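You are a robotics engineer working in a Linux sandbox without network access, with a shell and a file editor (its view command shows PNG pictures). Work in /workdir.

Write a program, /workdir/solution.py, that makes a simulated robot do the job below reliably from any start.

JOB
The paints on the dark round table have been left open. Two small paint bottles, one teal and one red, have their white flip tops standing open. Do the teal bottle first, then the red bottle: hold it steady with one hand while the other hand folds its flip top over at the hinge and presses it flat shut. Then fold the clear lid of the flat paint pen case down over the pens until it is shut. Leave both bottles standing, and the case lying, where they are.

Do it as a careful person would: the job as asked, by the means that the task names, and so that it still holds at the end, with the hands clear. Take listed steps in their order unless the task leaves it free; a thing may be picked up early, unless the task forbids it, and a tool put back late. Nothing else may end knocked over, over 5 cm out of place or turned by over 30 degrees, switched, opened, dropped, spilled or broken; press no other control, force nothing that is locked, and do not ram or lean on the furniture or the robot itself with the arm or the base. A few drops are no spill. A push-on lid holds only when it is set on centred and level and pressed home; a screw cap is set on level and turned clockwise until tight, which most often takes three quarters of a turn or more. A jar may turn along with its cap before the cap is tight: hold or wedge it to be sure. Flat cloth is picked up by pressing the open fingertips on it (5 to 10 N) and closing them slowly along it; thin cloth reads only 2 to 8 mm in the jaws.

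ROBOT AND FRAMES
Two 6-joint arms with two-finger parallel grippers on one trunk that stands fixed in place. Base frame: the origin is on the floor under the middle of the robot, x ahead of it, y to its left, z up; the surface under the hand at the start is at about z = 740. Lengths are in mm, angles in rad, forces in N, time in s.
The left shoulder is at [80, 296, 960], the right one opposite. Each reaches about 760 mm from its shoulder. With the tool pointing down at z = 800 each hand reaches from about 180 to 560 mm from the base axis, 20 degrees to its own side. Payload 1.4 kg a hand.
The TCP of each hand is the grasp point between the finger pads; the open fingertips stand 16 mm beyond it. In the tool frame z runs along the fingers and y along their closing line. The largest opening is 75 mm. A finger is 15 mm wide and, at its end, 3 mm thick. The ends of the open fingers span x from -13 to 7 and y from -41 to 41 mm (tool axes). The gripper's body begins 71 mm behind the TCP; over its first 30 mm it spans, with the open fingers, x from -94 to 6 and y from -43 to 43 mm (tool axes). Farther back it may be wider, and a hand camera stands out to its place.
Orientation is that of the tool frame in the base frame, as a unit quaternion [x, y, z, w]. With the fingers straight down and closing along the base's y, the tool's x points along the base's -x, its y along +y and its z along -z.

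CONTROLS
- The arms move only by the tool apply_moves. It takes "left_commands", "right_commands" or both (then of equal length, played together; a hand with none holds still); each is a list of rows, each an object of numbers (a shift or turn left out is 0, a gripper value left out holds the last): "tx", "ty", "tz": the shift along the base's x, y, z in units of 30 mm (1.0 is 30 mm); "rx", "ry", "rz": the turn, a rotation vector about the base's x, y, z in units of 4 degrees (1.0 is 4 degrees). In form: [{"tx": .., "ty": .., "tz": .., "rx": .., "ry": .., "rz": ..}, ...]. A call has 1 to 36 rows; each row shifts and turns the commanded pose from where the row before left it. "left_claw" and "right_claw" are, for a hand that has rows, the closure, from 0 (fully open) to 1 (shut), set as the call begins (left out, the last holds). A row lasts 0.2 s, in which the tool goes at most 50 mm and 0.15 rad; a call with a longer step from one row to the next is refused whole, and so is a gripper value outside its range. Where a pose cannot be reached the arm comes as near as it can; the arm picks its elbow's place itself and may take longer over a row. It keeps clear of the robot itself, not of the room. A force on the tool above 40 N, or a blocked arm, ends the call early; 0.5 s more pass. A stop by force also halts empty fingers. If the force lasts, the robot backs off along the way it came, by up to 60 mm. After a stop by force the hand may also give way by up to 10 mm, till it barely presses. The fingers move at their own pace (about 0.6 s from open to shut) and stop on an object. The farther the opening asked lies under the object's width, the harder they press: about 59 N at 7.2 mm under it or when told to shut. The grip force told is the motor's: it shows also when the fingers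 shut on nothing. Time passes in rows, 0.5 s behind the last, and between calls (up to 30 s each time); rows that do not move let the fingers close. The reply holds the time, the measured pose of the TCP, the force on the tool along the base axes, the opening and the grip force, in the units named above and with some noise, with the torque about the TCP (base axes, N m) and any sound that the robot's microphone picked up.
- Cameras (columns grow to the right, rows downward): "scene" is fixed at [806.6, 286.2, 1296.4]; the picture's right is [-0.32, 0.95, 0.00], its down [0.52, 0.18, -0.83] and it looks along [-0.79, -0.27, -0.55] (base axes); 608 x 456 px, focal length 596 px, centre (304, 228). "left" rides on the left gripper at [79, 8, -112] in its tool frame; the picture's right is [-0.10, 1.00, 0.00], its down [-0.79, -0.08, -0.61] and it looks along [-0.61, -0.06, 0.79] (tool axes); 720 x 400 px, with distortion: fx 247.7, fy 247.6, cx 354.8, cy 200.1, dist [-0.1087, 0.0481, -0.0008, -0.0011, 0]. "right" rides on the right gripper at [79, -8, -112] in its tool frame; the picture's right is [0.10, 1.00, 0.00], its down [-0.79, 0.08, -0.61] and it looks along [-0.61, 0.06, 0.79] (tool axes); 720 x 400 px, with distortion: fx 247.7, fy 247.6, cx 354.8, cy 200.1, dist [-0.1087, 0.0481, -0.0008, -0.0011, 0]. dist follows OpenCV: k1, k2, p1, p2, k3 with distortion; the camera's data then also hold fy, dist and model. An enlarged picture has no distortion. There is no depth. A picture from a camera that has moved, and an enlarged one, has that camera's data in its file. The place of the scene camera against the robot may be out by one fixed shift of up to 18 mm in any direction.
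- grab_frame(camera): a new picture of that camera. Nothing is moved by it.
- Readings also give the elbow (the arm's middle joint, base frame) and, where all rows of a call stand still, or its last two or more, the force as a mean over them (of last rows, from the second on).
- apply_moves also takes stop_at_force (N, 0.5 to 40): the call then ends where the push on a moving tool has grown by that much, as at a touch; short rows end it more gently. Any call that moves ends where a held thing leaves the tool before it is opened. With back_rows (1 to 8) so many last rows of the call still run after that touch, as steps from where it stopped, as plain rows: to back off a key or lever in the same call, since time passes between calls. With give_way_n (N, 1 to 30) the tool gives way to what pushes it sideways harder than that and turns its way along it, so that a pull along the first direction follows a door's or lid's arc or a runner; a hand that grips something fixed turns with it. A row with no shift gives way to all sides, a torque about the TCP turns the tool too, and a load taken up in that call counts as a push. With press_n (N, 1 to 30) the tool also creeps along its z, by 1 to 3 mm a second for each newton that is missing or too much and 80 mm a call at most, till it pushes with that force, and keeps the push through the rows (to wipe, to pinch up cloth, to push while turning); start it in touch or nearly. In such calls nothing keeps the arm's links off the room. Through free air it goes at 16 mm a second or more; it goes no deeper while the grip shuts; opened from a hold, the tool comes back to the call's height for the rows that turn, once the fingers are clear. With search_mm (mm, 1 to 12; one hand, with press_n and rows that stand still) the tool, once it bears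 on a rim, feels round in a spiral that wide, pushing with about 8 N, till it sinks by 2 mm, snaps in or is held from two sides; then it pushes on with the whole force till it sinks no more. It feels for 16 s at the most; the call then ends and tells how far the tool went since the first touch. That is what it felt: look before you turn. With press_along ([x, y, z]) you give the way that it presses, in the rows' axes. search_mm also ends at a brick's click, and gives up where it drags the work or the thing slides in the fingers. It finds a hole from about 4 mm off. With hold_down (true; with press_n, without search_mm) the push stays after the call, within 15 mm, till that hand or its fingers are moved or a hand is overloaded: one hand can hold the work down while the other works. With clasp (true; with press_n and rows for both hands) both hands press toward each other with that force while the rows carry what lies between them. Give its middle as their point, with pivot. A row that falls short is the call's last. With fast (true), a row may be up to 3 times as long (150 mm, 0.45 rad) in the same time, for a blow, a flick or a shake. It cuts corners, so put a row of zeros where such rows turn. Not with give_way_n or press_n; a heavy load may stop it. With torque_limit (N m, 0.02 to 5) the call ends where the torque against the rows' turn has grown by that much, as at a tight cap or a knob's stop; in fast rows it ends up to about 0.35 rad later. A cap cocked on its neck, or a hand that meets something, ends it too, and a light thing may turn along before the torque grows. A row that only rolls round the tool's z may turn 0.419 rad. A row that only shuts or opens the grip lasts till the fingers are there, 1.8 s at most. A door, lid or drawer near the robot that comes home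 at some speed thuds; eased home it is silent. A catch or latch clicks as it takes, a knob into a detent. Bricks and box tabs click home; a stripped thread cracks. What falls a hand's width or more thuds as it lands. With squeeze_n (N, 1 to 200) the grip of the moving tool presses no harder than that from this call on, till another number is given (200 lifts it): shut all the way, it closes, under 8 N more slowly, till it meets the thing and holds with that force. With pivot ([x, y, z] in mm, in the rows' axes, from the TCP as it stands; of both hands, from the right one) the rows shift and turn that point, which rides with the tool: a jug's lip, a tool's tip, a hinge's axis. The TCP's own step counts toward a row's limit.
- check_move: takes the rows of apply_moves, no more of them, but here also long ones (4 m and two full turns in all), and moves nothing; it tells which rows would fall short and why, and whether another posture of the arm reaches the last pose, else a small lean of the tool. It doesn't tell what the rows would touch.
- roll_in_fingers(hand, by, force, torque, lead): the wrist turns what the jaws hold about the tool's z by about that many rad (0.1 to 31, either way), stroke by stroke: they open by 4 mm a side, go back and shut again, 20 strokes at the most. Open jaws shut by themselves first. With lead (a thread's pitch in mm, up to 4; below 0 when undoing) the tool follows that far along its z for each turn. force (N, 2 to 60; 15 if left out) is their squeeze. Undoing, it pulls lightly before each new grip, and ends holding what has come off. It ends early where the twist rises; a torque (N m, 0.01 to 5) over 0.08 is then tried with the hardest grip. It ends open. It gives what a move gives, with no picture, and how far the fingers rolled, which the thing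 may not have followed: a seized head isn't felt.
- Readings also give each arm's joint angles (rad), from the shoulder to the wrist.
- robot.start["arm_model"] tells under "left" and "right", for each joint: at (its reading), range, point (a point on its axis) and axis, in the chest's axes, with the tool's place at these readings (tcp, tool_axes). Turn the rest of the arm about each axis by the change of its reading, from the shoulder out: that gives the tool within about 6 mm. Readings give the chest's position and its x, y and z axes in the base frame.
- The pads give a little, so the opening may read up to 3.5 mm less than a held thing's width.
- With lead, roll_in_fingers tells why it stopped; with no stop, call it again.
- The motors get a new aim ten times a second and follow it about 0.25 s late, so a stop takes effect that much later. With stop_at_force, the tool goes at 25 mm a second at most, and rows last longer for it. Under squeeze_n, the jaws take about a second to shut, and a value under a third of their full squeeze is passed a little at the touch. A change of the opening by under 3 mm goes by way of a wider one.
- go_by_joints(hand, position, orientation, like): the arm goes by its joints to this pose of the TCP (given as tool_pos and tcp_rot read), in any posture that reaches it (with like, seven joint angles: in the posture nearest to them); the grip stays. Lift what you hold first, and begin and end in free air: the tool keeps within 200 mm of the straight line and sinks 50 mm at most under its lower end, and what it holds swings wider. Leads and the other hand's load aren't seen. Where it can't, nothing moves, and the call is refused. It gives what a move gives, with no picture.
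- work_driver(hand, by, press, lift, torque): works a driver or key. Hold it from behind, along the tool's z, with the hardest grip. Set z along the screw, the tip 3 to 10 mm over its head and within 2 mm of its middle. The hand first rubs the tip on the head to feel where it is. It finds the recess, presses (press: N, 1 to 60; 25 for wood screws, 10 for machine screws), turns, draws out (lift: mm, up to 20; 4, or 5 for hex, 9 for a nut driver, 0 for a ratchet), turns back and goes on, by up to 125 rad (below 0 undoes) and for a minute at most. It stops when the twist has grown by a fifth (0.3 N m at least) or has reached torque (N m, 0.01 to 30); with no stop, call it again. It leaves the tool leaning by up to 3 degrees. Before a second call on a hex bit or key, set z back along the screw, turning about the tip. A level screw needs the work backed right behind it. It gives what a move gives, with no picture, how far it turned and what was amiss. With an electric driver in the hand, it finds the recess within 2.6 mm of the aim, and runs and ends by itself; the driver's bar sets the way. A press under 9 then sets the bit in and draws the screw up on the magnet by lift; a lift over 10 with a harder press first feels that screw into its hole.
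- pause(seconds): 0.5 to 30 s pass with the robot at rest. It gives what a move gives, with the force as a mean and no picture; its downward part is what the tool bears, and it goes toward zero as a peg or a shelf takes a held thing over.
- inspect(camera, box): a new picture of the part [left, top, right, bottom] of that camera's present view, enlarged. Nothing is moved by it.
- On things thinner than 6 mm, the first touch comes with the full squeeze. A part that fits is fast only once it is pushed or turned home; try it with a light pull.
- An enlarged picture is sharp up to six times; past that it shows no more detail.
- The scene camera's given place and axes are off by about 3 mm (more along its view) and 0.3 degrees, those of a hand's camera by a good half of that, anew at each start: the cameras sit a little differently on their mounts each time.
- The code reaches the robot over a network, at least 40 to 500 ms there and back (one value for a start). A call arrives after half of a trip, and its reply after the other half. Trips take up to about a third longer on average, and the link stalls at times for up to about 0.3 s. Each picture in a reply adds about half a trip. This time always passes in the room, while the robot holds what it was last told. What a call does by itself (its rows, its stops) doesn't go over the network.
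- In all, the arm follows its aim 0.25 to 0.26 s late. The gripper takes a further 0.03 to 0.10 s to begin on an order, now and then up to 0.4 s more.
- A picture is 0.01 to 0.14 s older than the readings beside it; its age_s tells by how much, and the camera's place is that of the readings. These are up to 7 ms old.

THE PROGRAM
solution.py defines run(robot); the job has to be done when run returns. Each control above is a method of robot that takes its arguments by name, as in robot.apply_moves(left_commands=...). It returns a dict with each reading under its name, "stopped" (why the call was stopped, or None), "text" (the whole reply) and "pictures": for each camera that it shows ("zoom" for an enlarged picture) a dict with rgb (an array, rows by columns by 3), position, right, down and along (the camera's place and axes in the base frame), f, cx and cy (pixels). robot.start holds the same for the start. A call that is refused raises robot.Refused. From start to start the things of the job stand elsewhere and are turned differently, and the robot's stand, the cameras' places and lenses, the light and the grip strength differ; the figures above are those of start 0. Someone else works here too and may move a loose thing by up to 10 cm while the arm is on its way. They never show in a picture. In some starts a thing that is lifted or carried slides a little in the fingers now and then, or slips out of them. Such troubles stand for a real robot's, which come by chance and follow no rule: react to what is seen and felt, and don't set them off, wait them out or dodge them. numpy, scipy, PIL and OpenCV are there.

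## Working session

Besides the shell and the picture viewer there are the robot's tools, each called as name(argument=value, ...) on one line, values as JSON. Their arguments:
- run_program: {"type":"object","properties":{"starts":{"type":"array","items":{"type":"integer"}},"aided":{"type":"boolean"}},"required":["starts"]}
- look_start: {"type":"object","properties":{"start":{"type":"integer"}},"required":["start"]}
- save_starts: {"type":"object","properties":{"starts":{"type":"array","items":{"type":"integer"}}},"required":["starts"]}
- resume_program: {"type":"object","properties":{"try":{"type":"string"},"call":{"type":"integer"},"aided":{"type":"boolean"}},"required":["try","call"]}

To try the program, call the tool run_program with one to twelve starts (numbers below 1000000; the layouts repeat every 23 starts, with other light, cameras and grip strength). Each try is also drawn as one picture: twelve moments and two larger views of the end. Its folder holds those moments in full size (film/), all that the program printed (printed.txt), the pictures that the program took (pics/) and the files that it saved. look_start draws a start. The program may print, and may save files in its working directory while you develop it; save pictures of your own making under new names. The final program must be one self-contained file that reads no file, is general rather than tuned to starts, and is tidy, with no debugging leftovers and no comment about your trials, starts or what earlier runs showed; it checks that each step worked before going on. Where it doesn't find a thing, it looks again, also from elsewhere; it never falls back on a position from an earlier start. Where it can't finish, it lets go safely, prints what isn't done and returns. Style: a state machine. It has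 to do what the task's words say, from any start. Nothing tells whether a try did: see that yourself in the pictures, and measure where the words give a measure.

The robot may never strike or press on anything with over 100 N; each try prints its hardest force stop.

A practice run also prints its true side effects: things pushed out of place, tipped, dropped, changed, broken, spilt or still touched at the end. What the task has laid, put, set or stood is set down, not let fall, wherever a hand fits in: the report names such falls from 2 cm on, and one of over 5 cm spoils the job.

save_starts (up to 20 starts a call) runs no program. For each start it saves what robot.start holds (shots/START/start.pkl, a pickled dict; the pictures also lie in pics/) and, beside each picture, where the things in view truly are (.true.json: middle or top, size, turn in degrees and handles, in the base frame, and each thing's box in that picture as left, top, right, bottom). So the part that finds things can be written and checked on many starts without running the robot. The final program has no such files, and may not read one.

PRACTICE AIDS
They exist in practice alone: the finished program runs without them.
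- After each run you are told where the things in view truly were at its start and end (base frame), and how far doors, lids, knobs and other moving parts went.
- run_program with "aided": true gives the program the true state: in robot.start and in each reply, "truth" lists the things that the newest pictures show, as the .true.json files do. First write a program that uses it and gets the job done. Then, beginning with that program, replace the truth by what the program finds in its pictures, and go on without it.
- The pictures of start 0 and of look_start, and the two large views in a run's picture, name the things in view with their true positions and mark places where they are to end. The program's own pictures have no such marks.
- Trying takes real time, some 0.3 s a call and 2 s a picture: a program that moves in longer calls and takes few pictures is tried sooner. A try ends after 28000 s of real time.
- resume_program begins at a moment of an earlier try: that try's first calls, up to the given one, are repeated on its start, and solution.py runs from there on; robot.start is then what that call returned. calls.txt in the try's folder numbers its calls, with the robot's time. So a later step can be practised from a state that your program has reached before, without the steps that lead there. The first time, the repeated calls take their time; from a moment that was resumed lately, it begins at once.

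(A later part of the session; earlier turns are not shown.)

run_program(starts=[150,151,152,153,154,155,156,157,158,159,160])

```text
start 150: the program ran to its end; ended at 183 s after 94 calls; force stops 0; side effects: none; picture: runs/023_start150/film.png
truly, at the start (base frame, mm): paint bottle middle [418.0, 149.0, 788.0], turned 87.0 degrees; paint bottle flip top middle [398.0, 150.0, 850.0], turned to 110.0 degrees (shut 0.0, open 150.0); paint bottle middle [368.0, -43.0, 788.0], turned 106.0 degrees; paint bottle flip top middle [349.0, -49.0, 850.0], turned to 110.0 degrees (shut 0.0, open 150.0); paint pen case lid middle [314.0, -4.0, 793.0], turned to 120.0 degrees (shut 0.0, open 170.0); alphabet pad middle [337.0, 311.0, 747.0], turned -127.0 degrees; paint pen middle [300.0, 89.0, 749.0], turned -172.0 degrees; paint pen middle [309.0, 30.0, 749.0], turned -172.0 degrees; paint pen middle [302.0, 78.0, 749.0], turned -172.0 degrees; paint pen middle [307.0, 42.0, 749.0], turned -172.0 degrees; paint pen middle [304.0, 66.0, 749.0], turned -172.0 degrees; paint pen middle [306.0, 54.0, 749.0], turned -172.0 degrees; paint pen case middle [305.0, 60.0, 747.0], turned -172.0 degrees; lettering booklet middle [297.0, 361.0, 752.0], turned -108.0 degrees; stencil pad middle [281.0, 402.0, 742.0], turned -167.0 degrees; wiggle eye bag middle [551.0, 94.0, 763.0], turned -168.0 degrees
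truly, at the end (base frame, mm): paint bottle middle [417.0, 149.0, 788.0], turned 86.0 degrees; paint bottle flip top middle [417.0, 149.0, 840.0], turned to -0.0 degrees (shut 0.0, open 150.0); paint bottle middle [367.0, -43.0, 788.0], turned 106.0 degrees; paint bottle flip top middle [367.0, -43.0, 840.0], turned to -0.0 degrees (shut 0.0, open 150.0); paint pen case lid middle [305.0, 60.0, 756.0], turned to -0.0 degrees (shut 0.0, open 170.0); lettering booklet middle [297.0, 361.0, 752.0], turned -108.0 degrees; alphabet pad middle [337.0, 311.0, 747.0], turned -127.0 degrees; stencil pad middle [281.0, 402.0, 742.0], turned -167.0 degrees; black tape weaving middle [473.0, 398.0, 742.0], turned -85.0 degrees; paint pen middle [300.0, 90.0, 749.0], turned -172.0 degrees; paint pen middle [302.0, 78.0, 749.0], turned -172.0 degrees; paint pen middle [304.0, 66.0, 749.0], turned -172.0 degrees; paint pen case middle [305.0, 60.0, 747.0], turned -172.0 degrees; paint pen middle [306.0, 54.0, 749.0], turned -172.0 degrees; paint pen middle [307.0, 42.0, 749.0], turned -172.0 degrees; paint pen middle [309.0, 30.0, 749.0], turned -172.0 degrees
truly, parts that move: paint bottle flip top turns from 0 (shut) to 150 (open) degrees: 110 at the start, 110 to 110 on the way, 110 at the end; paint bottle flip top turns from 0 (shut) to 150 (open) degrees: 110 at the start, 110 to 110 on the way, 110 at the end; paint pen case lid turns from 0 (shut) to 170 (open) degrees: 120 at the start, -0 to 120 on the way, -0 at the end; paint bottle flip top turns from 0 (shut) to 150 (open) degrees: 110 at the start, 110 to 110 on the way, 110 at the end; paint bottle flip top turns from 0 (shut) to 150 (open) degrees: 110 at the start, -0 to 110 on the way, -0 at the end; paint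 bottle flip top turns from 0 (shut) to 150 (open) degrees: 110 at the start, -0 to 110 on the way, -0 at the end; paint bottle flip top turns from 0 (shut) to 150 (open) degrees: -0 at the start, -0 to -0 on the way, -0 at the end
Both flip tops and the pen case are shut.

start 151: the program ran to its end; ended at 178 s after 94 calls; force stops 0; side effects: none; picture: runs/023_start151/film.png
truly, at the start (base frame, mm): paint bottle middle [430.0, 100.0, 788.0], turned 180.0 degrees; paint bottle flip top middle [430.0, 80.0, 850.0], turned to 110.0 degrees (shut 0.0, open 150.0); paint bottle middle [320.0, -81.0, 788.0], turned -75.0 degrees; paint bottle flip top middle [339.0, -76.0, 850.0], turned to 110.0 degrees (shut 0.0, open 150.0); paint pen case lid middle [314.0, -4.0, 793.0], turned to 120.0 degrees (shut 0.0, open 170.0); paint pen middle [300.0, 89.0, 749.0], turned -172.0 degrees; paint pen middle [309.0, 30.0, 749.0], turned -172.0 degrees; paint pen middle [302.0, 77.0, 749.0], turned -172.0 degrees; paint pen middle [304.0, 66.0, 749.0], turned -172.0 degrees; paint pen middle [307.0, 42.0, 749.0], turned -172.0 degrees; paint pen middle [306.0, 54.0, 749.0], turned -172.0 degrees; paint pen case middle [305.0, 60.0, 747.0], turned -172.0 degrees; paint palette middle [505.0, -129.0, 746.0], turned 180.0 degrees; alphabet pad middle [337.0, 311.0, 747.0], turned -127.0 degrees; lettering booklet middle [297.0, 361.0, 752.0], turned -109.0 degrees; wiggle eye bag middle [551.0, 94.0, 763.0], turned -169.0 degrees
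truly, at the end (base frame, mm): paint bottle middle [427.0, 100.0, 788.0], turned 179.0 degrees; paint bottle flip top middle [428.0, 100.0, 840.0], turned to -0.0 degrees (shut 0.0, open 150.0); paint bottle middle [317.0, -82.0, 788.0], turned -74.0 degrees; paint bottle flip top middle [317.0, -82.0, 840.0], turned to -0.0 degrees (shut 0.0, open 150.0); paint pen case lid middle [304.0, 60.0, 756.0], turned to -0.0 degrees (shut 0.0, open 170.0); lettering booklet middle [297.0, 361.0, 752.0], turned -109.0 degrees; alphabet pad middle [337.0, 311.0, 747.0], turned -127.0 degrees; stencil pad middle [281.0, 402.0, 742.0], turned -167.0 degrees; black tape weaving middle [473.0, 398.0, 742.0], turned -85.0 degrees; paint pen middle [300.0, 89.0, 749.0], turned -171.0 degrees; paint pen middle [302.0, 78.0, 749.0], turned -171.0 degrees; paint pen middle [304.0, 66.0, 749.0], turned -171.0 degrees; paint pen case middle [305.0, 60.0, 747.0], turned -171.0 degrees; paint pen middle [305.0, 54.0, 749.0], turned -171.0 degrees; paint pen middle [307.0, 42.0, 749.0], turned -171.0 degrees; paint pen middle [309.0, 30.0, 749.0], turned -171.0 degrees
truly, parts that move: paint bottle flip top turns from 0 (shut) to 150 (open) degrees: 110 at the start, 110 to 110 on the way, 110 at the end; paint bottle flip top turns from 0 (shut) to 150 (open) degrees: 110 at the start, 110 to 110 on the way, 110 at the end; paint pen case lid turns from 0 (shut) to 170 (open) degrees: 120 at the start, -0 to 120 on the way, -0 at the end; paint bottle flip top turns from 0 (shut) to 150 (open) degrees: -0 at the start, -0 to -0 on the way, -0 at the end; paint bottle flip top turns from 0 (shut) to 150 (open) degrees: 110 at the start, -0 to 110 on the way, -0 at the end; paint bottle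 flip top turns from 0 (shut) to 150 (open) degrees: 91.6 at the start, -0 to 91.6 on the way, -0 at the end; paint bottle flip top turns from 0 (shut) to 150 (open) degrees: -0 at the start, -0 to -0 on the way, -0 at the end; paint bottle flip top turns from 0 (shut) to 150 (open) degrees: 110 at the start, -0 to 110 on the way, -0 at the end
Both flip tops and the pen case are shut.

start 152: the program ran to its end; ended at 182 s after 92 calls; force stops 0; side effects: none; picture: runs/023_start152/film.png
truly, at the start (base frame, mm): paint bottle middle [430.0, 100.0, 788.0], turned 180.0 degrees; paint bottle flip top middle [430.0, 80.0, 850.0], turned to 110.0 degrees (shut 0.0, open 150.0); paint bottle middle [345.0, -86.0, 788.0], turned -142.0 degrees; paint bottle flip top middle [357.0, -102.0, 850.0], turned to 110.0 degrees (shut 0.0, open 150.0); paint pen case lid middle [314.0, -4.0, 793.0], turned to 120.0 degrees (shut 0.0, open 170.0); paint pen middle [300.0, 89.0, 749.0], turned -172.0 degrees; paint pen middle [302.0, 77.0, 749.0], turned -172.0 degrees; paint pen middle [304.0, 66.0, 749.0], turned -172.0 degrees; paint pen middle [306.0, 54.0, 749.0], turned -172.0 degrees; paint pen case middle [305.0, 60.0, 747.0], turned -172.0 degrees; paint pen middle [307.0, 42.0, 749.0], turned -172.0 degrees; paint pen middle [309.0, 30.0, 749.0], turned -172.0 degrees; alphabet pad middle [337.0, 311.0, 747.0], turned -127.0 degrees; paint palette middle [505.0, -129.0, 746.0], turned 180.0 degrees; lettering booklet middle [297.0, 361.0, 752.0], turned -109.0 degrees; wiggle eye bag middle [551.0, 94.0, 763.0], turned -169.0 degrees
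truly, at the end (base frame, mm): paint bottle middle [423.0, 100.0, 788.0], turned 180.0 degrees; paint bottle flip top middle [423.0, 100.0, 840.0], turned to -0.0 degrees (shut 0.0, open 150.0); paint bottle middle [342.0, -86.0, 788.0], turned -141.0 degrees; paint bottle flip top middle [342.0, -85.0, 840.0], turned to -0.0 degrees (shut 0.0, open 150.0); paint pen case lid middle [305.0, 60.0, 756.0], turned to -0.0 degrees (shut 0.0, open 170.0); lettering booklet middle [297.0, 361.0, 752.0], turned -109.0 degrees; alphabet pad middle [337.0, 311.0, 747.0], turned -127.0 degrees; stencil pad middle [281.0, 402.0, 742.0], turned -167.0 degrees; black tape weaving middle [473.0, 398.0, 742.0], turned -85.0 degrees; paint pen middle [300.0, 90.0, 749.0], turned -172.0 degrees; paint pen middle [302.0, 78.0, 749.0], turned -172.0 degrees; paint pen middle [304.0, 66.0, 749.0], turned -172.0 degrees; paint pen case middle [305.0, 60.0, 747.0], turned -172.0 degrees; paint pen middle [306.0, 54.0, 749.0], turned -172.0 degrees; paint pen middle [307.0, 42.0, 749.0], turned -172.0 degrees; paint pen middle [309.0, 30.0, 749.0], turned -172.0 degrees
truly, parts that move: paint bottle flip top turns from 0 (shut) to 150 (open) degrees: 110 at the start, 110 to 110 on the way, 110 at the end; paint bottle flip top turns from 0 (shut) to 150 (open) degrees: 110 at the start, 110 to 110 on the way, 110 at the end; paint pen case lid turns from 0 (shut) to 170 (open) degrees: 120 at the start, -0 to 120 on the way, -0 at the end; paint bottle flip top turns from 0 (shut) to 150 (open) degrees: -0 at the start, -0 to -0 on the way, -0 at the end; paint bottle flip top turns from 0 (shut) to 150 (open) degrees: 110 at the start, -0 to 110 on the way, -0 at the end; paint bottle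 flip top turns from 0 (shut) to 150 (open) degrees: -0 at the start, -0 to -0 on the way, -0 at the end; paint bottle flip top turns from 0 (shut) to 150 (open) degrees: 110 at the start, 110 to 110 on the way, 110 at the end; paint bottle flip top turns from 0 (shut) to 150 (open) degrees: 110 at the start, 50.5 to 110 on the way, 50.5 at the end
Both flip tops and the pen case are shut.

start 153: the program ran to its end; ended at 182 s after 91 calls; force stops 0; side effects: none; picture: runs/023_start153/film.png
truly, at the start (base frame, mm): paint bottle middle [430.0, 50.0, 788.0], turned 180.0 degrees; paint bottle flip top middle [430.0, 30.0, 850.0], turned to 110.0 degrees (shut 0.0, open 150.0); paint bottle middle [376.0, -140.0, 788.0], turned 120.0 degrees; paint bottle flip top middle [359.0, -150.0, 850.0], turned to 110.0 degrees (shut 0.0, open 150.0); paint pen case lid middle [314.0, -54.0, 793.0], turned to 120.0 degrees (shut 0.0, open 170.0); paint pen middle [300.0, 39.0, 749.0], turned -172.0 degrees; paint pen middle [302.0, 27.0, 749.0], turned -172.0 degrees; paint pen middle [304.0, 16.0, 749.0], turned -172.0 degrees; paint pen middle [306.0, 4.0, 749.0], turned -172.0 degrees; paint pen case middle [305.0, 10.0, 747.0], turned -172.0 degrees; paint pen middle [307.0, -8.0, 749.0], turned -172.0 degrees; paint palette middle [505.0, -179.0, 746.0], turned 180.0 degrees; paint pen middle [309.0, -20.0, 749.0], turned -172.0 degrees; alphabet pad middle [337.0, 261.0, 747.0], turned -127.0 degrees; lettering booklet middle [297.0, 311.0, 752.0], turned -109.0 degrees; stencil pad middle [281.0, 352.0, 742.0], turned -167.0 degrees
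truly, at the end (base frame, mm): paint bottle middle [427.0, 50.0, 788.0], turned 180.0 degrees; paint bottle flip top middle [427.0, 51.0, 840.0], turned to -0.0 degrees (shut 0.0, open 150.0); paint bottle middle [376.0, -140.0, 788.0], turned 121.0 degrees; paint bottle flip top middle [376.0, -140.0, 840.0], turned to -0.0 degrees (shut 0.0, open 150.0); paint pen case lid middle [305.0, 10.0, 756.0], turned to -0.0 degrees (shut 0.0, open 170.0); lettering booklet middle [297.0, 311.0, 752.0], turned -109.0 degrees; stencil pad middle [281.0, 352.0, 742.0], turned -167.0 degrees; alphabet pad middle [337.0, 261.0, 747.0], turned -127.0 degrees; black tape weaving middle [473.0, 348.0, 742.0], turned -85.0 degrees; wooden tag middle [465.0, 526.0, 746.0], turned -159.0 degrees; wooden tag middle [465.0, 526.0, 742.0], turned -139.0 degrees; paint pen middle [300.0, 39.0, 749.0], turned -172.0 degrees; paint palette middle [505.0, -179.0, 746.0], turned 180.0 degrees; paint pen middle [302.0, 28.0, 749.0], turned -172.0 degrees; paint pen middle [309.0, -20.0, 749.0], turned -172.0 degrees; paint pen middle [304.0, 16.0, 749.0], turned -172.0 degrees
truly, parts that move: paint bottle flip top turns from 0 (shut) to 150 (open) degrees: 110 at the start, 110 to 110 on the way, 110 at the end; paint bottle flip top turns from 0 (shut) to 150 (open) degrees: 110 at the start, -0 to 110 on the way, -0 at the end; paint pen case lid turns from 0 (shut) to 170 (open) degrees: 120 at the start, -0 to 120 on the way, -0 at the end; paint bottle flip top turns from 0 (shut) to 150 (open) degrees: 110 at the start, -0 to 110 on the way, -0 at the end
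Both flip tops and the pen case are shut.

start 154: the program ran to its end; ended at 186 s after 96 calls; force stops 0; side effects: none; picture: runs/023_start154/film.png
truly, at the start (base frame, mm): paint bottle middle [430.0, 50.0, 788.0], turned 180.0 degrees; paint bottle flip top middle [430.0, 30.0, 850.0], turned to 110.0 degrees (shut 0.0, open 150.0); paint bottle middle [356.0, -84.0, 788.0], turned -78.0 degrees; paint bottle flip top middle [376.0, -80.0, 850.0], turned to 110.0 degrees (shut 0.0, open 150.0); paint pen case lid middle [314.0, -54.0, 793.0], turned to 120.0 degrees (shut 0.0, open 170.0); paint pen middle [300.0, 39.0, 749.0], turned -172.0 degrees; paint pen middle [302.0, 27.0, 749.0], turned -172.0 degrees; paint pen middle [304.0, 16.0, 749.0], turned -172.0 degrees; paint pen middle [306.0, 4.0, 749.0], turned -172.0 degrees; paint pen case middle [305.0, 10.0, 747.0], turned -172.0 degrees; paint pen middle [307.0, -8.0, 749.0], turned -172.0 degrees; paint pen middle [309.0, -20.0, 749.0], turned -172.0 degrees; alphabet pad middle [337.0, 261.0, 747.0], turned -127.0 degrees; lettering booklet middle [297.0, 311.0, 752.0], turned -109.0 degrees; wiggle eye bag middle [551.0, 44.0, 763.0], turned -169.0 degrees; stencil pad middle [281.0, 352.0, 742.0], turned -167.0 degrees
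truly, at the end (base frame, mm): paint bottle middle [433.0, 49.0, 788.0], turned -179.0 degrees; paint bottle flip top middle [433.0, 49.0, 840.0], turned to -0.0 degrees (shut 0.0, open 150.0); paint bottle middle [357.0, -84.0, 788.0], turned -78.0 degrees; paint bottle flip top middle [356.0, -84.0, 840.0], turned to -0.0 degrees (shut 0.0, open 150.0); paint pen case lid middle [304.0, 11.0, 756.0], turned to -0.0 degrees (shut 0.0, open 170.0); lettering booklet middle [297.0, 311.0, 752.0], turned -109.0 degrees; stencil pad middle [281.0, 352.0, 742.0], turned -167.0 degrees; alphabet pad middle [337.0, 261.0, 747.0], turned -127.0 degrees; black tape weaving middle [473.0, 348.0, 742.0], turned -85.0 degrees; paint pen middle [300.0, 40.0, 749.0], turned -172.0 degrees; wooden tag middle [465.0, 526.0, 746.0], turned -159.0 degrees; wooden tag middle [465.0, 526.0, 742.0], turned -139.0 degrees; paint palette middle [505.0, -179.0, 746.0], turned 180.0 degrees; paint pen middle [302.0, 28.0, 749.0], turned -172.0 degrees; paint pen middle [309.0, -20.0, 749.0], turned -172.0 degrees; paint pen middle [304.0, 16.0, 749.0], turned -172.0 degrees
truly, parts that move: paint bottle flip top turns from 0 (shut) to 150 (open) degrees: 110 at the start, 110 to 110 on the way, 110 at the end; paint bottle flip top turns from 0 (shut) to 150 (open) degrees: 110 at the start, 110 to 110 on the way, 110 at the end; paint pen case lid turns from 0 (shut) to 170 (open) degrees: 120 at the start, -0 to 120 on the way, -0 at the end; paint bottle flip top turns from 0 (shut) to 150 (open) degrees: -0 at the start, -0 to -0 on the way, -0 at the end; paint bottle flip top turns from 0 (shut) to 150 (open) degrees: 110 at the start, -0 to 110 on the way, -0 at the end; paint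 bottle flip top turns from 0 (shut) to 150 (open) degrees: 110 at the start, -0 to 110 on the way, -0 at the end
Both flip tops and the pen case are shut.

start 155: the program ran to its end; ended at 195 s after 92 calls; force stops 0; side effects: none; picture: runs/023_start155/film.png
truly, at the start (base frame, mm): paint bottle middle [430.0, 100.0, 788.0], turned 180.0 degrees; paint bottle flip top middle [430.0, 80.0, 850.0], turned to 110.0 degrees (shut 0.0, open 150.0); paint bottle middle [312.0, -89.0, 788.0], turned 62.0 degrees; paint bottle flip top middle [294.0, -80.0, 850.0], turned to 110.0 degrees (shut 0.0, open 150.0); paint pen case lid middle [314.0, -4.0, 793.0], turned to 120.0 degrees (shut 0.0, open 170.0); paint pen middle [300.0, 89.0, 749.0], turned -172.0 degrees; paint pen middle [302.0, 77.0, 749.0], turned -172.0 degrees; paint pen middle [304.0, 66.0, 749.0], turned -172.0 degrees; paint pen middle [306.0, 54.0, 749.0], turned -172.0 degrees; paint pen case middle [305.0, 60.0, 747.0], turned -172.0 degrees; paint pen middle [307.0, 42.0, 749.0], turned -172.0 degrees; paint pen middle [309.0, 30.0, 749.0], turned -172.0 degrees; alphabet pad middle [337.0, 311.0, 747.0], turned -127.0 degrees; lettering booklet middle [297.0, 361.0, 752.0], turned -109.0 degrees; paint palette middle [505.0, -129.0, 746.0], turned 180.0 degrees; wiggle eye bag middle [551.0, 94.0, 763.0], turned -169.0 degrees
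truly, at the end (base frame, mm): paint bottle middle [431.0, 100.0, 788.0], turned 180.0 degrees; paint bottle flip top middle [431.0, 100.0, 840.0], turned to -0.0 degrees (shut 0.0, open 150.0); paint bottle middle [309.0, -89.0, 788.0], turned 61.0 degrees; paint bottle flip top middle [310.0, -90.0, 840.0], turned to -0.0 degrees (shut 0.0, open 150.0); paint pen case lid middle [305.0, 61.0, 756.0], turned to -0.0 degrees (shut 0.0, open 170.0); lettering booklet middle [297.0, 361.0, 752.0], turned -109.0 degrees; alphabet pad middle [337.0, 311.0, 747.0], turned -127.0 degrees; stencil pad middle [281.0, 402.0, 742.0], turned -167.0 degrees; black tape weaving middle [473.0, 398.0, 742.0], turned -85.0 degrees; paint pen middle [300.0, 90.0, 749.0], turned -171.0 degrees; paint pen middle [302.0, 78.0, 749.0], turned -171.0 degrees; paint pen middle [304.0, 66.0, 749.0], turned -171.0 degrees; paint pen case middle [305.0, 60.0, 747.0], turned -171.0 degrees; paint pen middle [306.0, 54.0, 749.0], turned -171.0 degrees; paint pen middle [307.0, 42.0, 749.0], turned -171.0 degrees; paint pen middle [309.0, 30.0, 749.0], turned -171.0 degrees
truly, parts that move: paint bottle flip top turns from 0 (shut) to 150 (open) degrees: 110 at the start, -0 to 110 on the way, -0 at the end; paint bottle flip top turns from 0 (shut) to 150 (open) degrees: 110 at the start, 110 to 110 on the way, 110 at the end; paint pen case lid turns from 0 (shut) to 170 (open) degrees: 120 at the start, -0 to 120 on the way, -0 at the end; paint bottle flip top turns from 0 (shut) to 150 (open) degrees: -0 at the start, -0 to -0 on the way, -0 at the end; paint bottle flip top turns from 0 (shut) to 150 (open) degrees: -0 at the start, -0 to -0 on the way, -0 at the end; paint bottle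 flip top turns from 0 (shut) to 150 (open) degrees: 110 at the start, -0 to 110 on the way, -0 at the end
Both flip tops and the pen case are shut.

start 156: the program ran to its end; ended at 192 s after 96 calls; force stops 0; side effects: none; picture: runs/023_start156/film.png
truly, at the start (base frame, mm): paint bottle middle [430.0, 100.0, 788.0], turned 180.0 degrees; paint bottle flip top middle [430.0, 80.0, 850.0], turned to 110.0 degrees (shut 0.0, open 150.0); paint bottle middle [362.0, -142.0, 788.0], turned -3.0 degrees; paint bottle flip top middle [363.0, -122.0, 850.0], turned to 110.0 degrees (shut 0.0, open 150.0); paint pen case lid middle [314.0, -4.0, 793.0], turned to 120.0 degrees (shut 0.0, open 170.0); paint pen middle [300.0, 89.0, 749.0], turned -172.0 degrees; paint pen middle [309.0, 30.0, 749.0], turned -172.0 degrees; paint pen middle [302.0, 77.0, 749.0], turned -172.0 degrees; paint pen middle [304.0, 66.0, 749.0], turned -172.0 degrees; paint pen middle [307.0, 42.0, 749.0], turned -172.0 degrees; paint pen middle [306.0, 54.0, 749.0], turned -172.0 degrees; paint pen case middle [305.0, 60.0, 747.0], turned -172.0 degrees; paint palette middle [505.0, -129.0, 746.0], turned 180.0 degrees; alphabet pad middle [337.0, 311.0, 747.0], turned -127.0 degrees; lettering booklet middle [297.0, 361.0, 752.0], turned -109.0 degrees; stencil pad middle [281.0, 402.0, 742.0], turned -167.0 degrees
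truly, at the end (base frame, mm): paint bottle middle [430.0, 99.0, 788.0], turned 180.0 degrees; paint bottle flip top middle [430.0, 100.0, 840.0], turned to -0.0 degrees (shut 0.0, open 150.0); paint bottle middle [361.0, -142.0, 788.0], turned -4.0 degrees; paint bottle flip top middle [361.0, -143.0, 840.0], turned to -0.0 degrees (shut 0.0, open 150.0); paint pen case lid middle [305.0, 60.0, 756.0], turned to -0.0 degrees (shut 0.0, open 170.0); lettering booklet middle [297.0, 361.0, 752.0], turned -109.0 degrees; alphabet pad middle [337.0, 311.0, 747.0], turned -127.0 degrees; stencil pad middle [281.0, 402.0, 742.0], turned -167.0 degrees; black tape weaving middle [473.0, 398.0, 742.0], turned -85.0 degrees; paint pen middle [300.0, 89.0, 749.0], turned -172.0 degrees; paint pen middle [302.0, 78.0, 749.0], turned -172.0 degrees; paint pen middle [304.0, 66.0, 749.0], turned -172.0 degrees; paint pen case middle [305.0, 60.0, 747.0], turned -172.0 degrees; paint pen middle [306.0, 54.0, 749.0], turned -172.0 degrees; paint pen middle [307.0, 42.0, 749.0], turned -172.0 degrees; paint pen middle [309.0, 30.0, 749.0], turned -172.0 degrees
truly, parts that move: paint bottle flip top turns from 0 (shut) to 150 (open) degrees: 110 at the start, -0 to 110 on the way, -0 at the end; paint bottle flip top turns from 0 (shut) to 150 (open) degrees: 110 at the start, 110 to 110 on the way, 110 at the end; paint pen case lid turns from 0 (shut) to 170 (open) degrees: 120 at the start, -0 to 120 on the way, -0 at the end; paint bottle flip top turns from 0 (shut) to 150 (open) degrees: -0 at the start, -0 to -0 on the way, -0 at the end; paint bottle flip top turns from 0 (shut) to 150 (open) degrees: 110 at the start, -0 to 110 on the way, -0 at the end; paint bottle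 flip top turns from 0 (shut) to 150 (open) degrees: 110 at the start, 110 to 110 on the way, 110 at the end; paint bottle flip top turns from 0 (shut) to 150 (open) degrees: -0 at the start, -0 to -0 on the way, -0 at the end
Both flip tops and the pen case are shut.

start 157: the program ran to its end; ended at 191 s after 93 calls; force stops 0; side effects: none; picture: runs/023_start157/film.png
truly, at the start (base frame, mm): paint bottle middle [430.0, 50.0, 788.0], turned 180.0 degrees; paint bottle flip top middle [430.0, 30.0, 850.0], turned to 110.0 degrees (shut 0.0, open 150.0); paint bottle middle [381.0, -151.0, 788.0], turned 154.0 degrees; paint bottle flip top middle [372.0, -169.0, 850.0], turned to 110.0 degrees (shut 0.0, open 150.0); paint pen case lid middle [314.0, -54.0, 793.0], turned to 120.0 degrees (shut 0.0, open 170.0); stencil pad middle [281.0, 352.0, 742.0], turned -167.0 degrees; lettering booklet middle [297.0, 311.0, 752.0], turned -109.0 degrees; alphabet pad middle [337.0, 261.0, 747.0], turned -127.0 degrees; paint pen middle [309.0, -20.0, 749.0], turned -172.0 degrees; wooden tag middle [465.0, 526.0, 746.0], turned -159.0 degrees; wooden tag middle [465.0, 526.0, 742.0], turned -139.0 degrees; paint pen middle [307.0, -8.0, 749.0], turned -172.0 degrees; paint pen middle [306.0, 4.0, 749.0], turned -172.0 degrees; black tape weaving middle [473.0, 348.0, 742.0], turned -85.0 degrees; paint pen middle [304.0, 16.0, 749.0], turned -172.0 degrees; paint pen case middle [305.0, 10.0, 747.0], turned -172.0 degrees
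truly, at the end (base frame, mm): paint bottle middle [425.0, 50.0, 788.0], turned -180.0 degrees; paint bottle flip top middle [425.0, 50.0, 840.0], turned to -0.0 degrees (shut 0.0, open 150.0); paint bottle middle [382.0, -151.0, 788.0], turned 154.0 degrees; paint bottle flip top middle [382.0, -150.0, 840.0], turned to -0.0 degrees (shut 0.0, open 150.0); paint pen case lid middle [305.0, 11.0, 756.0], turned to -0.0 degrees (shut 0.0, open 170.0); lettering booklet middle [297.0, 311.0, 752.0], turned -109.0 degrees; stencil pad middle [281.0, 352.0, 742.0], turned -167.0 degrees; alphabet pad middle [337.0, 261.0, 747.0], turned -127.0 degrees; black tape weaving middle [473.0, 348.0, 742.0], turned -85.0 degrees; wooden tag middle [465.0, 526.0, 746.0], turned -159.0 degrees; wooden tag middle [465.0, 526.0, 742.0], turned -139.0 degrees; paint pen middle [300.0, 40.0, 749.0], turned -171.0 degrees; paint palette middle [505.0, -179.0, 746.0], turned 180.0 degrees; paint pen middle [302.0, 28.0, 749.0], turned -171.0 degrees; paint pen middle [309.0, -20.0, 749.0], turned -171.0 degrees; paint pen middle [304.0, 16.0, 749.0], turned -171.0 degrees
truly, parts that move: paint bottle flip top turns from 0 (shut) to 150 (open) degrees: 110 at the start, 110 to 110 on the way, 110 at the end; paint bottle flip top turns from 0 (shut) to 150 (open) degrees: 110 at the start, 110 to 110 on the way, 110 at the end; paint pen case lid turns from 0 (shut) to 170 (open) degrees: 120 at the start, -0 to 120 on the way, -0 at the end; paint bottle flip top turns from 0 (shut) to 150 (open) degrees: -0 at the start, -0 to -0 on the way, -0 at the end; paint bottle flip top turns from 0 (shut) to 150 (open) degrees: 110 at the start, -0 to 110 on the way, -0 at the end; paint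 bottle flip top turns from 0 (shut) to 150 (open) degrees: -0 at the start, -0 to -0 on the way, -0 at the end; paint bottle flip top turns from 0 (shut) to 150 (open) degrees: 110 at the start, -0 to 110 on the way, -0 at the end
Both flip tops and the pen case are shut.

start 158: the program ran to its end; ended at 179 s after 88 calls; force stops 0; side effects: none; picture: runs/023_start158/film.png
truly, at the start (base frame, mm): paint bottle middle [404.0, 197.0, 788.0], turned 11.0 degrees; paint bottle flip top middle [400.0, 217.0, 850.0], turned to 110.0 degrees (shut 0.0, open 150.0); paint bottle middle [362.0, -70.0, 788.0], turned 73.0 degrees; paint bottle flip top middle [343.0, -64.0, 850.0], turned to 110.0 degrees (shut 0.0, open 150.0); paint pen case lid middle [314.0, 46.0, 793.0], turned to 120.0 degrees (shut 0.0, open 170.0); paint pen middle [309.0, 80.0, 749.0], turned -172.0 degrees; paint pen middle [307.0, 92.0, 749.0], turned -172.0 degrees; paint palette middle [505.0, -79.0, 746.0], turned 180.0 degrees; paint pen middle [300.0, 139.0, 749.0], turned -172.0 degrees; paint pen middle [302.0, 128.0, 749.0], turned -172.0 degrees; paint pen middle [306.0, 104.0, 749.0], turned -172.0 degrees; paint pen middle [304.0, 116.0, 749.0], turned -172.0 degrees; paint pen case middle [305.0, 110.0, 747.0], turned -172.0 degrees; alphabet pad middle [337.0, 361.0, 747.0], turned -127.0 degrees; lettering booklet middle [297.0, 411.0, 752.0], turned -108.0 degrees; stencil pad middle [281.0, 452.0, 742.0], turned -167.0 degrees
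truly, at the end (base frame, mm): paint bottle middle [404.0, 197.0, 788.0], turned 10.0 degrees; paint bottle flip top middle [404.0, 197.0, 840.0], turned to -0.0 degrees (shut 0.0, open 150.0); paint bottle middle [362.0, -70.0, 788.0], turned 73.0 degrees; paint bottle flip top middle [362.0, -70.0, 840.0], turned to -0.0 degrees (shut 0.0, open 150.0); paint pen case lid middle [304.0, 110.0, 756.0], turned to -0.0 degrees (shut 0.0, open 170.0); lettering booklet middle [297.0, 411.0, 752.0], turned -108.0 degrees; alphabet pad middle [337.0, 361.0, 747.0], turned -127.0 degrees; stencil pad middle [281.0, 452.0, 742.0], turned -167.0 degrees; paint pen middle [300.0, 140.0, 749.0], turned -171.0 degrees; paint pen middle [302.0, 128.0, 749.0], turned -171.0 degrees; paint pen middle [304.0, 116.0, 749.0], turned -171.0 degrees; paint pen case middle [305.0, 110.0, 747.0], turned -171.0 degrees; paint pen middle [305.0, 104.0, 749.0], turned -171.0 degrees; paint pen middle [307.0, 92.0, 749.0], turned -171.0 degrees; paint pen middle [309.0, 80.0, 749.0], turned -171.0 degrees; black tape weaving middle [473.0, 448.0, 742.0], turned -85.0 degrees
truly, parts that move: paint bottle flip top turns from 0 (shut) to 150 (open) degrees: 110 at the start, 110 to 110 on the way, 110 at the end; paint bottle flip top turns from 0 (shut) to 150 (open) degrees: 110 at the start, -0 to 110 on the way, -0 at the end; paint pen case lid turns from 0 (shut) to 170 (open) degrees: 120 at the start, -0 to 120 on the way, -0 at the end; paint bottle flip top turns from 0 (shut) to 150 (open) degrees: -0 at the start, -0 to -0 on the way, -0 at the end; paint bottle flip top turns from 0 (shut) to 150 (open) degrees: 110 at the start, -0 to 110 on the way, -0 at the end; paint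 bottle flip top turns from 0 (shut) to 150 (open) degrees: -0 at the start, -0 to -0 on the way, -0 at the end
Both flip tops and the pen case are shut.

start 159: the program ran to its end; ended at 183 s after 94 calls; force stops 0; side effects: none; picture: runs/023_start159/film.png
truly, at the start (base frame, mm): paint bottle middle [430.0, 50.0, 788.0], turned 180.0 degrees; paint bottle flip top middle [430.0, 30.0, 850.0], turned to 110.0 degrees (shut 0.0, open 150.0); paint bottle middle [325.0, -132.0, 788.0], turned 40.0 degrees; paint bottle flip top middle [312.0, -117.0, 850.0], turned to 110.0 degrees (shut 0.0, open 150.0); paint pen case lid middle [314.0, -54.0, 793.0], turned to 120.0 degrees (shut 0.0, open 170.0); paint pen middle [300.0, 39.0, 749.0], turned -172.0 degrees; paint pen middle [302.0, 27.0, 749.0], turned -172.0 degrees; paint pen middle [304.0, 16.0, 749.0], turned -172.0 degrees; paint pen middle [306.0, 4.0, 749.0], turned -172.0 degrees; paint pen case middle [305.0, 10.0, 747.0], turned -172.0 degrees; paint pen middle [307.0, -8.0, 749.0], turned -172.0 degrees; alphabet pad middle [337.0, 261.0, 747.0], turned -127.0 degrees; paint pen middle [309.0, -20.0, 749.0], turned -172.0 degrees; paint palette middle [505.0, -179.0, 746.0], turned 180.0 degrees; lettering booklet middle [297.0, 311.0, 752.0], turned -109.0 degrees; stencil pad middle [281.0, 352.0, 742.0], turned -167.0 degrees
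truly, at the end (base frame, mm): paint bottle middle [424.0, 51.0, 788.0], turned -180.0 degrees; paint bottle flip top middle [424.0, 52.0, 840.0], turned to -0.0 degrees (shut 0.0, open 150.0); paint bottle middle [322.0, -132.0, 788.0], turned 41.0 degrees; paint bottle flip top middle [323.0, -132.0, 840.0], turned to -0.0 degrees (shut 0.0, open 150.0); paint pen case lid middle [304.0, 11.0, 756.0], turned to -0.0 degrees (shut 0.0, open 170.0); lettering booklet middle [297.0, 311.0, 752.0], turned -109.0 degrees; stencil pad middle [281.0, 352.0, 742.0], turned -167.0 degrees; alphabet pad middle [337.0, 261.0, 747.0], turned -127.0 degrees; black tape weaving middle [473.0, 348.0, 742.0], turned -85.0 degrees; paint pen middle [300.0, 40.0, 749.0], turned -171.0 degrees; wooden tag middle [465.0, 526.0, 746.0], turned -159.0 degrees; wooden tag middle [465.0, 526.0, 742.0], turned -139.0 degrees; paint palette middle [505.0, -179.0, 746.0], turned 180.0 degrees; paint pen middle [302.0, 28.0, 749.0], turned -171.0 degrees; paint pen middle [309.0, -19.0, 749.0], turned -171.0 degrees; paint pen middle [303.0, 16.0, 749.0], turned -171.0 degrees
truly, parts that move: paint bottle flip top turns from 0 (shut) to 150 (open) degrees: 110 at the start, 110 to 110 on the way, 110 at the end; paint bottle flip top turns from 0 (shut) to 150 (open) degrees: 110 at the start, 110 to 110 on the way, 110 at the end; paint pen case lid turns from 0 (shut) to 170 (open) degrees: 120 at the start, -0 to 120 on the way, -0 at the end; paint bottle flip top turns from 0 (shut) to 150 (open) degrees: -0 at the start, -0 to -0 on the way, -0 at the end; paint bottle flip top turns from 0 (shut) to 150 (open) degrees: 110 at the start, -0 to 110 on the way, -0 at the end; paint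 bottle flip top turns from 0 (shut) to 150 (open) degrees: 110 at the start, -0 to 110 on the way, -0 at the end; paint bottle flip top turns from 0 (shut) to 150 (open) degrees: -0 at the start, -0 to -0 on the way, -0 at the end
Both flip tops and the pen case are shut.

start 160: the program ran to its end; ended at 181 s after 92 calls; force stops 0; side effects: none; picture: runs/023_start160/film.png
truly, at the start (base frame, mm): paint bottle middle [430.0, 50.0, 788.0], turned 180.0 degrees; paint bottle flip top middle [430.0, 30.0, 850.0], turned to 110.0 degrees (shut 0.0, open 150.0); paint bottle middle [358.0, -180.0, 788.0], turned 72.0 degrees; paint bottle flip top middle [339.0, -174.0, 850.0], turned to 110.0 degrees (shut 0.0, open 150.0); paint pen case lid middle [314.0, -54.0, 793.0], turned to 120.0 degrees (shut 0.0, open 170.0); stencil pad middle [281.0, 352.0, 742.0], turned -167.0 degrees; lettering booklet middle [297.0, 311.0, 752.0], turned -109.0 degrees; paint palette middle [505.0, -179.0, 746.0], turned 180.0 degrees; paint pen middle [309.0, -20.0, 749.0], turned -172.0 degrees; alphabet pad middle [337.0, 261.0, 747.0], turned -127.0 degrees; paint pen middle [307.0, -8.0, 749.0], turned -172.0 degrees; wooden tag middle [465.0, 526.0, 746.0], turned -159.0 degrees; paint pen middle [306.0, 4.0, 749.0], turned -172.0 degrees; wooden tag middle [465.0, 526.0, 742.0], turned -139.0 degrees; black tape weaving middle [473.0, 348.0, 742.0], turned -85.0 degrees; paint pen case middle [305.0, 10.0, 747.0], turned -172.0 degrees
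truly, at the end (base frame, mm): paint bottle middle [429.0, 50.0, 788.0], turned -179.0 degrees; paint bottle flip top middle [429.0, 50.0, 840.0], turned to -0.0 degrees (shut 0.0, open 150.0); paint bottle middle [357.0, -180.0, 788.0], turned 71.0 degrees; paint bottle flip top middle [358.0, -180.0, 840.0], turned to -0.0 degrees (shut 0.0, open 150.0); paint pen case lid middle [305.0, 10.0, 756.0], turned to -0.0 degrees (shut 0.0, open 170.0); lettering booklet middle [297.0, 311.0, 752.0], turned -109.0 degrees; stencil pad middle [281.0, 352.0, 742.0], turned -167.0 degrees; alphabet pad middle [337.0, 261.0, 747.0], turned -127.0 degrees; black tape weaving middle [473.0, 348.0, 742.0], turned -85.0 degrees; wooden tag middle [465.0, 526.0, 746.0], turned -159.0 degrees; paint pen middle [300.0, 39.0, 749.0], turned -172.0 degrees; wooden tag middle [465.0, 526.0, 742.0], turned -139.0 degrees; paint palette middle [505.0, -179.0, 746.0], turned 180.0 degrees; paint pen middle [302.0, 28.0, 749.0], turned -172.0 degrees; paint pen middle [309.0, -20.0, 749.0], turned -172.0 degrees; paint pen middle [304.0, 16.0, 749.0], turned -172.0 degrees
truly, parts that move: paint bottle flip top turns from 0 (shut) to 150 (open) degrees: 110 at the start, 110 to 110 on the way, 110 at the end; paint bottle flip top turns from 0 (shut) to 150 (open) degrees: 110 at the start, -0 to 110 on the way, -0 at the end; paint pen case lid turns from 0 (shut) to 170 (open) degrees: 120 at the start, -0 to 120 on the way, -0 at the end; paint bottle flip top turns from 0 (shut) to 150 (open) degrees: -0 at the start, -0 to -0 on the way, -0 at the end; paint bottle flip top turns from 0 (shut) to 150 (open) degrees: 110 at the start, -0 to 110 on the way, -0 at the end; paint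 bottle flip top turns from 0 (shut) to 150 (open) degrees: -0 at the start, -0 to -0 on the way, -0 at the end; paint bottle flip top turns from 0 (shut) to 150 (open) degrees: -0 at the start, -0 to -0 on the way, -0 at the end; paint bottle flip top turns from 0 (shut) to 150 (open) degrees: 110 at the start, 0 to 110 on the way, -0 at the end
Both flip tops and the pen case are shut.
```

View /workdir/runs/023_start152/film.png

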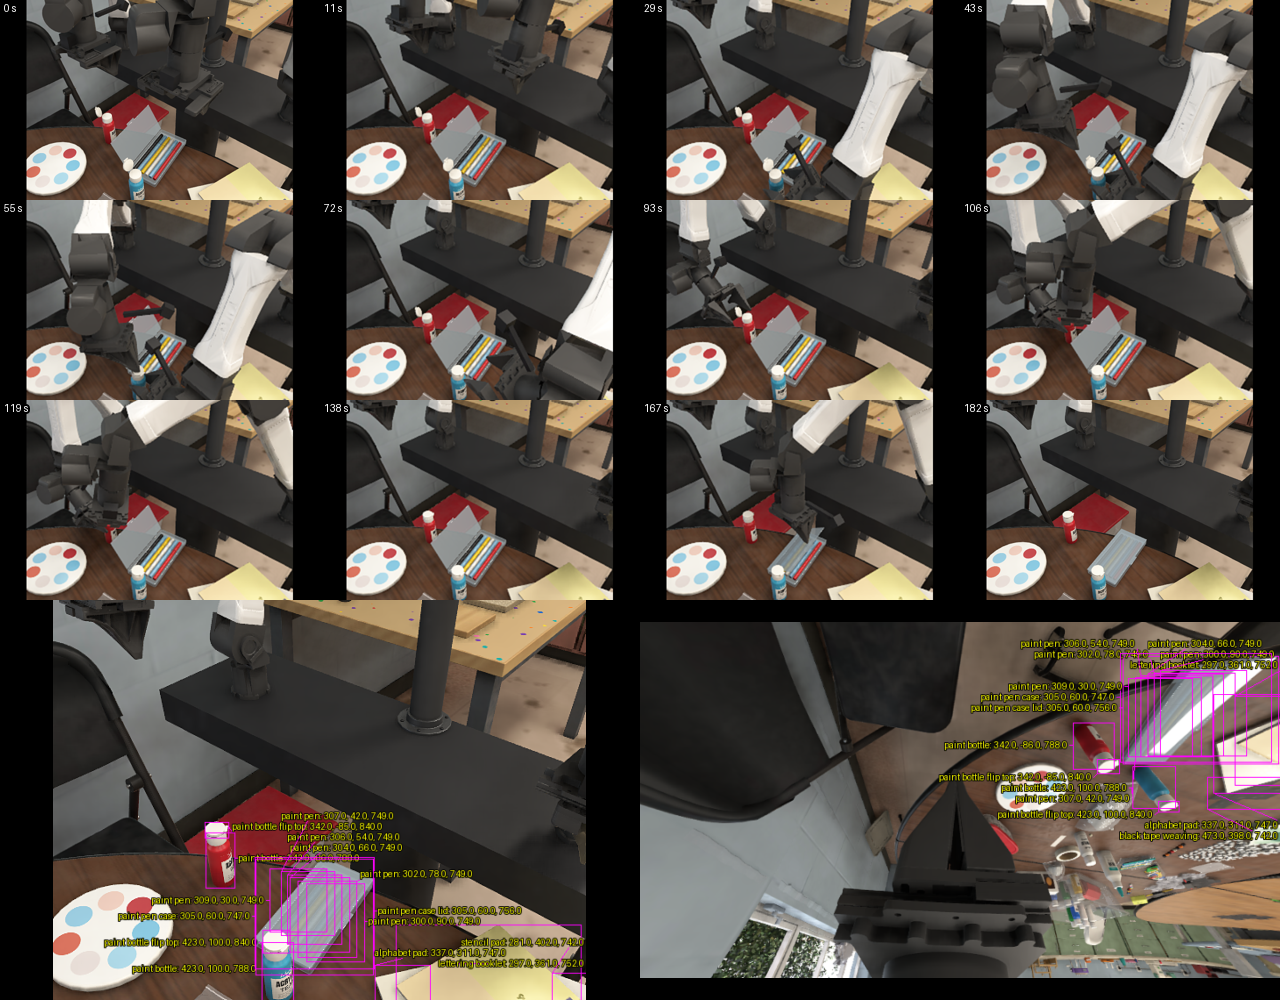

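```bash
cd /workdir/runs/023_start152; ls . film; ls pics | tail -30; cat printed.txt; cat calls.txt | cut -c1-170
```

```text
.:
calls.txt
film
film.png
pics
printed.txt
solution.py

film:
00_0s.png
01_11s.png
02_29s.png
03_43s.png
04_55s.png
05_72s.png
06_93s.png
07_106s.png
08_119s.png
09_138s.png
10_167s.png
11_182s.png
036_zoom.json
036_zoom.png
049_zoom.json
049_zoom.png
056_zoom.json
056_zoom.png
061_zoom.json
061_zoom.png
062_zoom.json
062_zoom.png
064_zoom.json
064_zoom.png
067_zoom.json
067_zoom.png
069_zoom.json
069_zoom.png
074_zoom.json
074_zoom.png
085_zoom.json
085_zoom.png
091_zoom.json
091_zoom.png
096_zoom.json
096_zoom.png
097_zoom.json
097_zoom.png
100_zoom.json
100_zoom.png
114_zoom.json
114_zoom.png
Both flip tops and the pen case are shut.
1 2.0 s apply_moves
2 4.4 s apply_moves
3 4.5 s grab_frame
4 4.9 s inspect
5 5.7 s inspect
6 6.3 s inspect
7 6.9 s inspect
8 7.5 s grab_frame
9 7.8 s inspect
10 9.1 s inspect
11 10.2 s inspect
12 11.1 s grab_frame
13 11.3 s grab_frame
14 16.7 s apply_moves
15 21.7 s apply_moves
16 21.8 s inspect
17 22.2 s inspect
18 24.2 s apply_moves
19 24.3 s inspect
20 26.3 s apply_moves
21 26.4 s inspect
22 28.6 s apply_moves
23 28.7 s inspect
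24 29.8 s apply_moves
25 31.2 s apply_moves
26 32.4 s apply_moves
27 35.8 s apply_moves
28 43.1 s apply_moves
29 43.2 s inspect
30 44.5 s apply_moves
31 45.3 s apply_moves
32 47.5 s apply_moves
33 49.0 s apply_moves
34 50.2 s apply_moves
35 51.5 s apply_moves
36 53.2 s apply_moves
37 54.5 s apply_moves
38 56.1 s apply_moves
39 57.7 s apply_moves
40 57.8 s inspect
41 66.0 s apply_moves
42 67.8 s apply_moves
43 69.6 s apply_moves
44 71.8 s apply_moves
45 72.0 s inspect
46 78.2 s apply_moves
47 87.0 s apply_moves
48 87.1 s inspect
49 87.5 s inspect
50 91.1 s apply_moves
51 91.2 s inspect
52 93.4 s apply_moves
53 93.5 s inspect
54 95.4 s apply_moves
55 95.5 s inspect
56 99.2 s apply_moves
57 105.7 s apply_moves
58 105.9 s inspect
59 108.4 s apply_moves
60 110.2 s apply_moves
61 112.0 s apply_moves
62 113.2 s apply_moves
63 114.6 s apply_moves
64 115.7 s apply_moves
65 116.9 s apply_moves
66 118.5 s apply_moves
67 118.6 s inspect
68 125.9 s apply_moves
69 127.7 s apply_moves
70 129.3 s apply_moves
71 131.8 s apply_moves
72 131.9 s inspect
73 138.2 s apply_moves
74 149.1 s apply_moves
75 149.2 s inspect
76 151.0 s inspect
77 154.8 s apply_moves
78 155.7 s apply_moves
79 155.8 s inspect
80 158.2 s apply_moves
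81 159.7 s apply_moves
82 161.3 s apply_moves
83 162.9 s apply_moves
84 165.1 s apply_moves
85 167.3 s apply_moves
86 169.2 s apply_moves
87 170.4 s apply_moves
88 171.4 s apply_moves
89 172.8 s apply_moves
90 176.1 s apply_moves
91 176.2 s inspect
92 182.0 s apply_moves
```

```bash
cd /workdir; cat > dev/ends023.py <<'E'
import glob
from PIL import Image, ImageDraw
im=Image.open(sorted(glob.glob('runs/023_start152/film/*.png'))[-1]); print(im.size)
W,H=im.size
im.crop((int(W*.2),int(H*.48),int(W*.7),H)).resize((int(W*.5*3.5),int(H*.52*3.5)),Image.LANCZOS).save('end152_big.png')
ds=sorted(glob.glob('runs/023_start*'))
M=Image.new('RGB',(4*400,3*330))
for i,d in enumerate(ds):
    im=Image.open(sorted(glob.glob(d+'/film/*.png'))[-1]).convert('RGB')
    c=im.crop((int(W*.12),int(H*.42),int(W*.75),H)).resize((400,330),Image.LANCZOS)
    ImageDraw.Draw(c).text((4,4),d[-3:],fill='yellow')
    M.paste(c,(400*(i%4),330*(i//4)))
M.save('ends023.png')
E
python3 dev/ends023.py; for d in runs/022_start* runs/023_start*; do echo "$d $(md5sum < $d/solution.py | cut -c1-8) $(cat $d/printed.txt | tr '\n' '|')"; done; md5sum solution.py
```

```text
(640, 400)
runs/022_start138 398f5922 Both flip tops and the pen case are shut.|
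runs/022_start139 398f5922 Both flip tops and the pen case are shut.|
runs/022_start140 398f5922 Both flip tops and the pen case are shut.|
runs/022_start141 398f5922 Both flip tops and the pen case are shut.|
runs/022_start142 398f5922 Both flip tops and the pen case are shut.|
runs/022_start143 398f5922 Both flip tops and the pen case are shut.|
runs/022_start144 398f5922 Both flip tops and the pen case are shut.|
runs/022_start145 398f5922 Both flip tops and the pen case are shut.|
runs/022_start146 398f5922 Both flip tops and the pen case are shut.|
runs/022_start147 398f5922 Both flip tops and the pen case are shut.|
runs/022_start148 398f5922 Both flip tops and the pen case are shut.|
runs/022_start149 398f5922 Both flip tops and the pen case are shut.|
runs/023_start150 398f5922 Both flip tops and the pen case are shut.|
runs/023_start151 398f5922 Both flip tops and the pen case are shut.|
runs/023_start152 398f5922 Both flip tops and the pen case are shut.|
runs/023_start153 398f5922 Both flip tops and the pen case are shut.|
runs/023_start154 398f5922 Both flip tops and the pen case are shut.|
runs/023_start155 398f5922 Both flip tops and the pen case are shut.|
runs/023_start156 398f5922 Both flip tops and the pen case are shut.|
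runs/023_start157 398f5922 Both flip tops and the pen case are shut.|
runs/023_start158 398f5922 Both flip tops and the pen case are shut.|
runs/023_start159 398f5922 Both flip tops and the pen case are shut.|
runs/023_start160 398f5922 Both flip tops and the pen case are shut.|
398f592271eb7e20c9ac55b257eed7d9  solution.py
```

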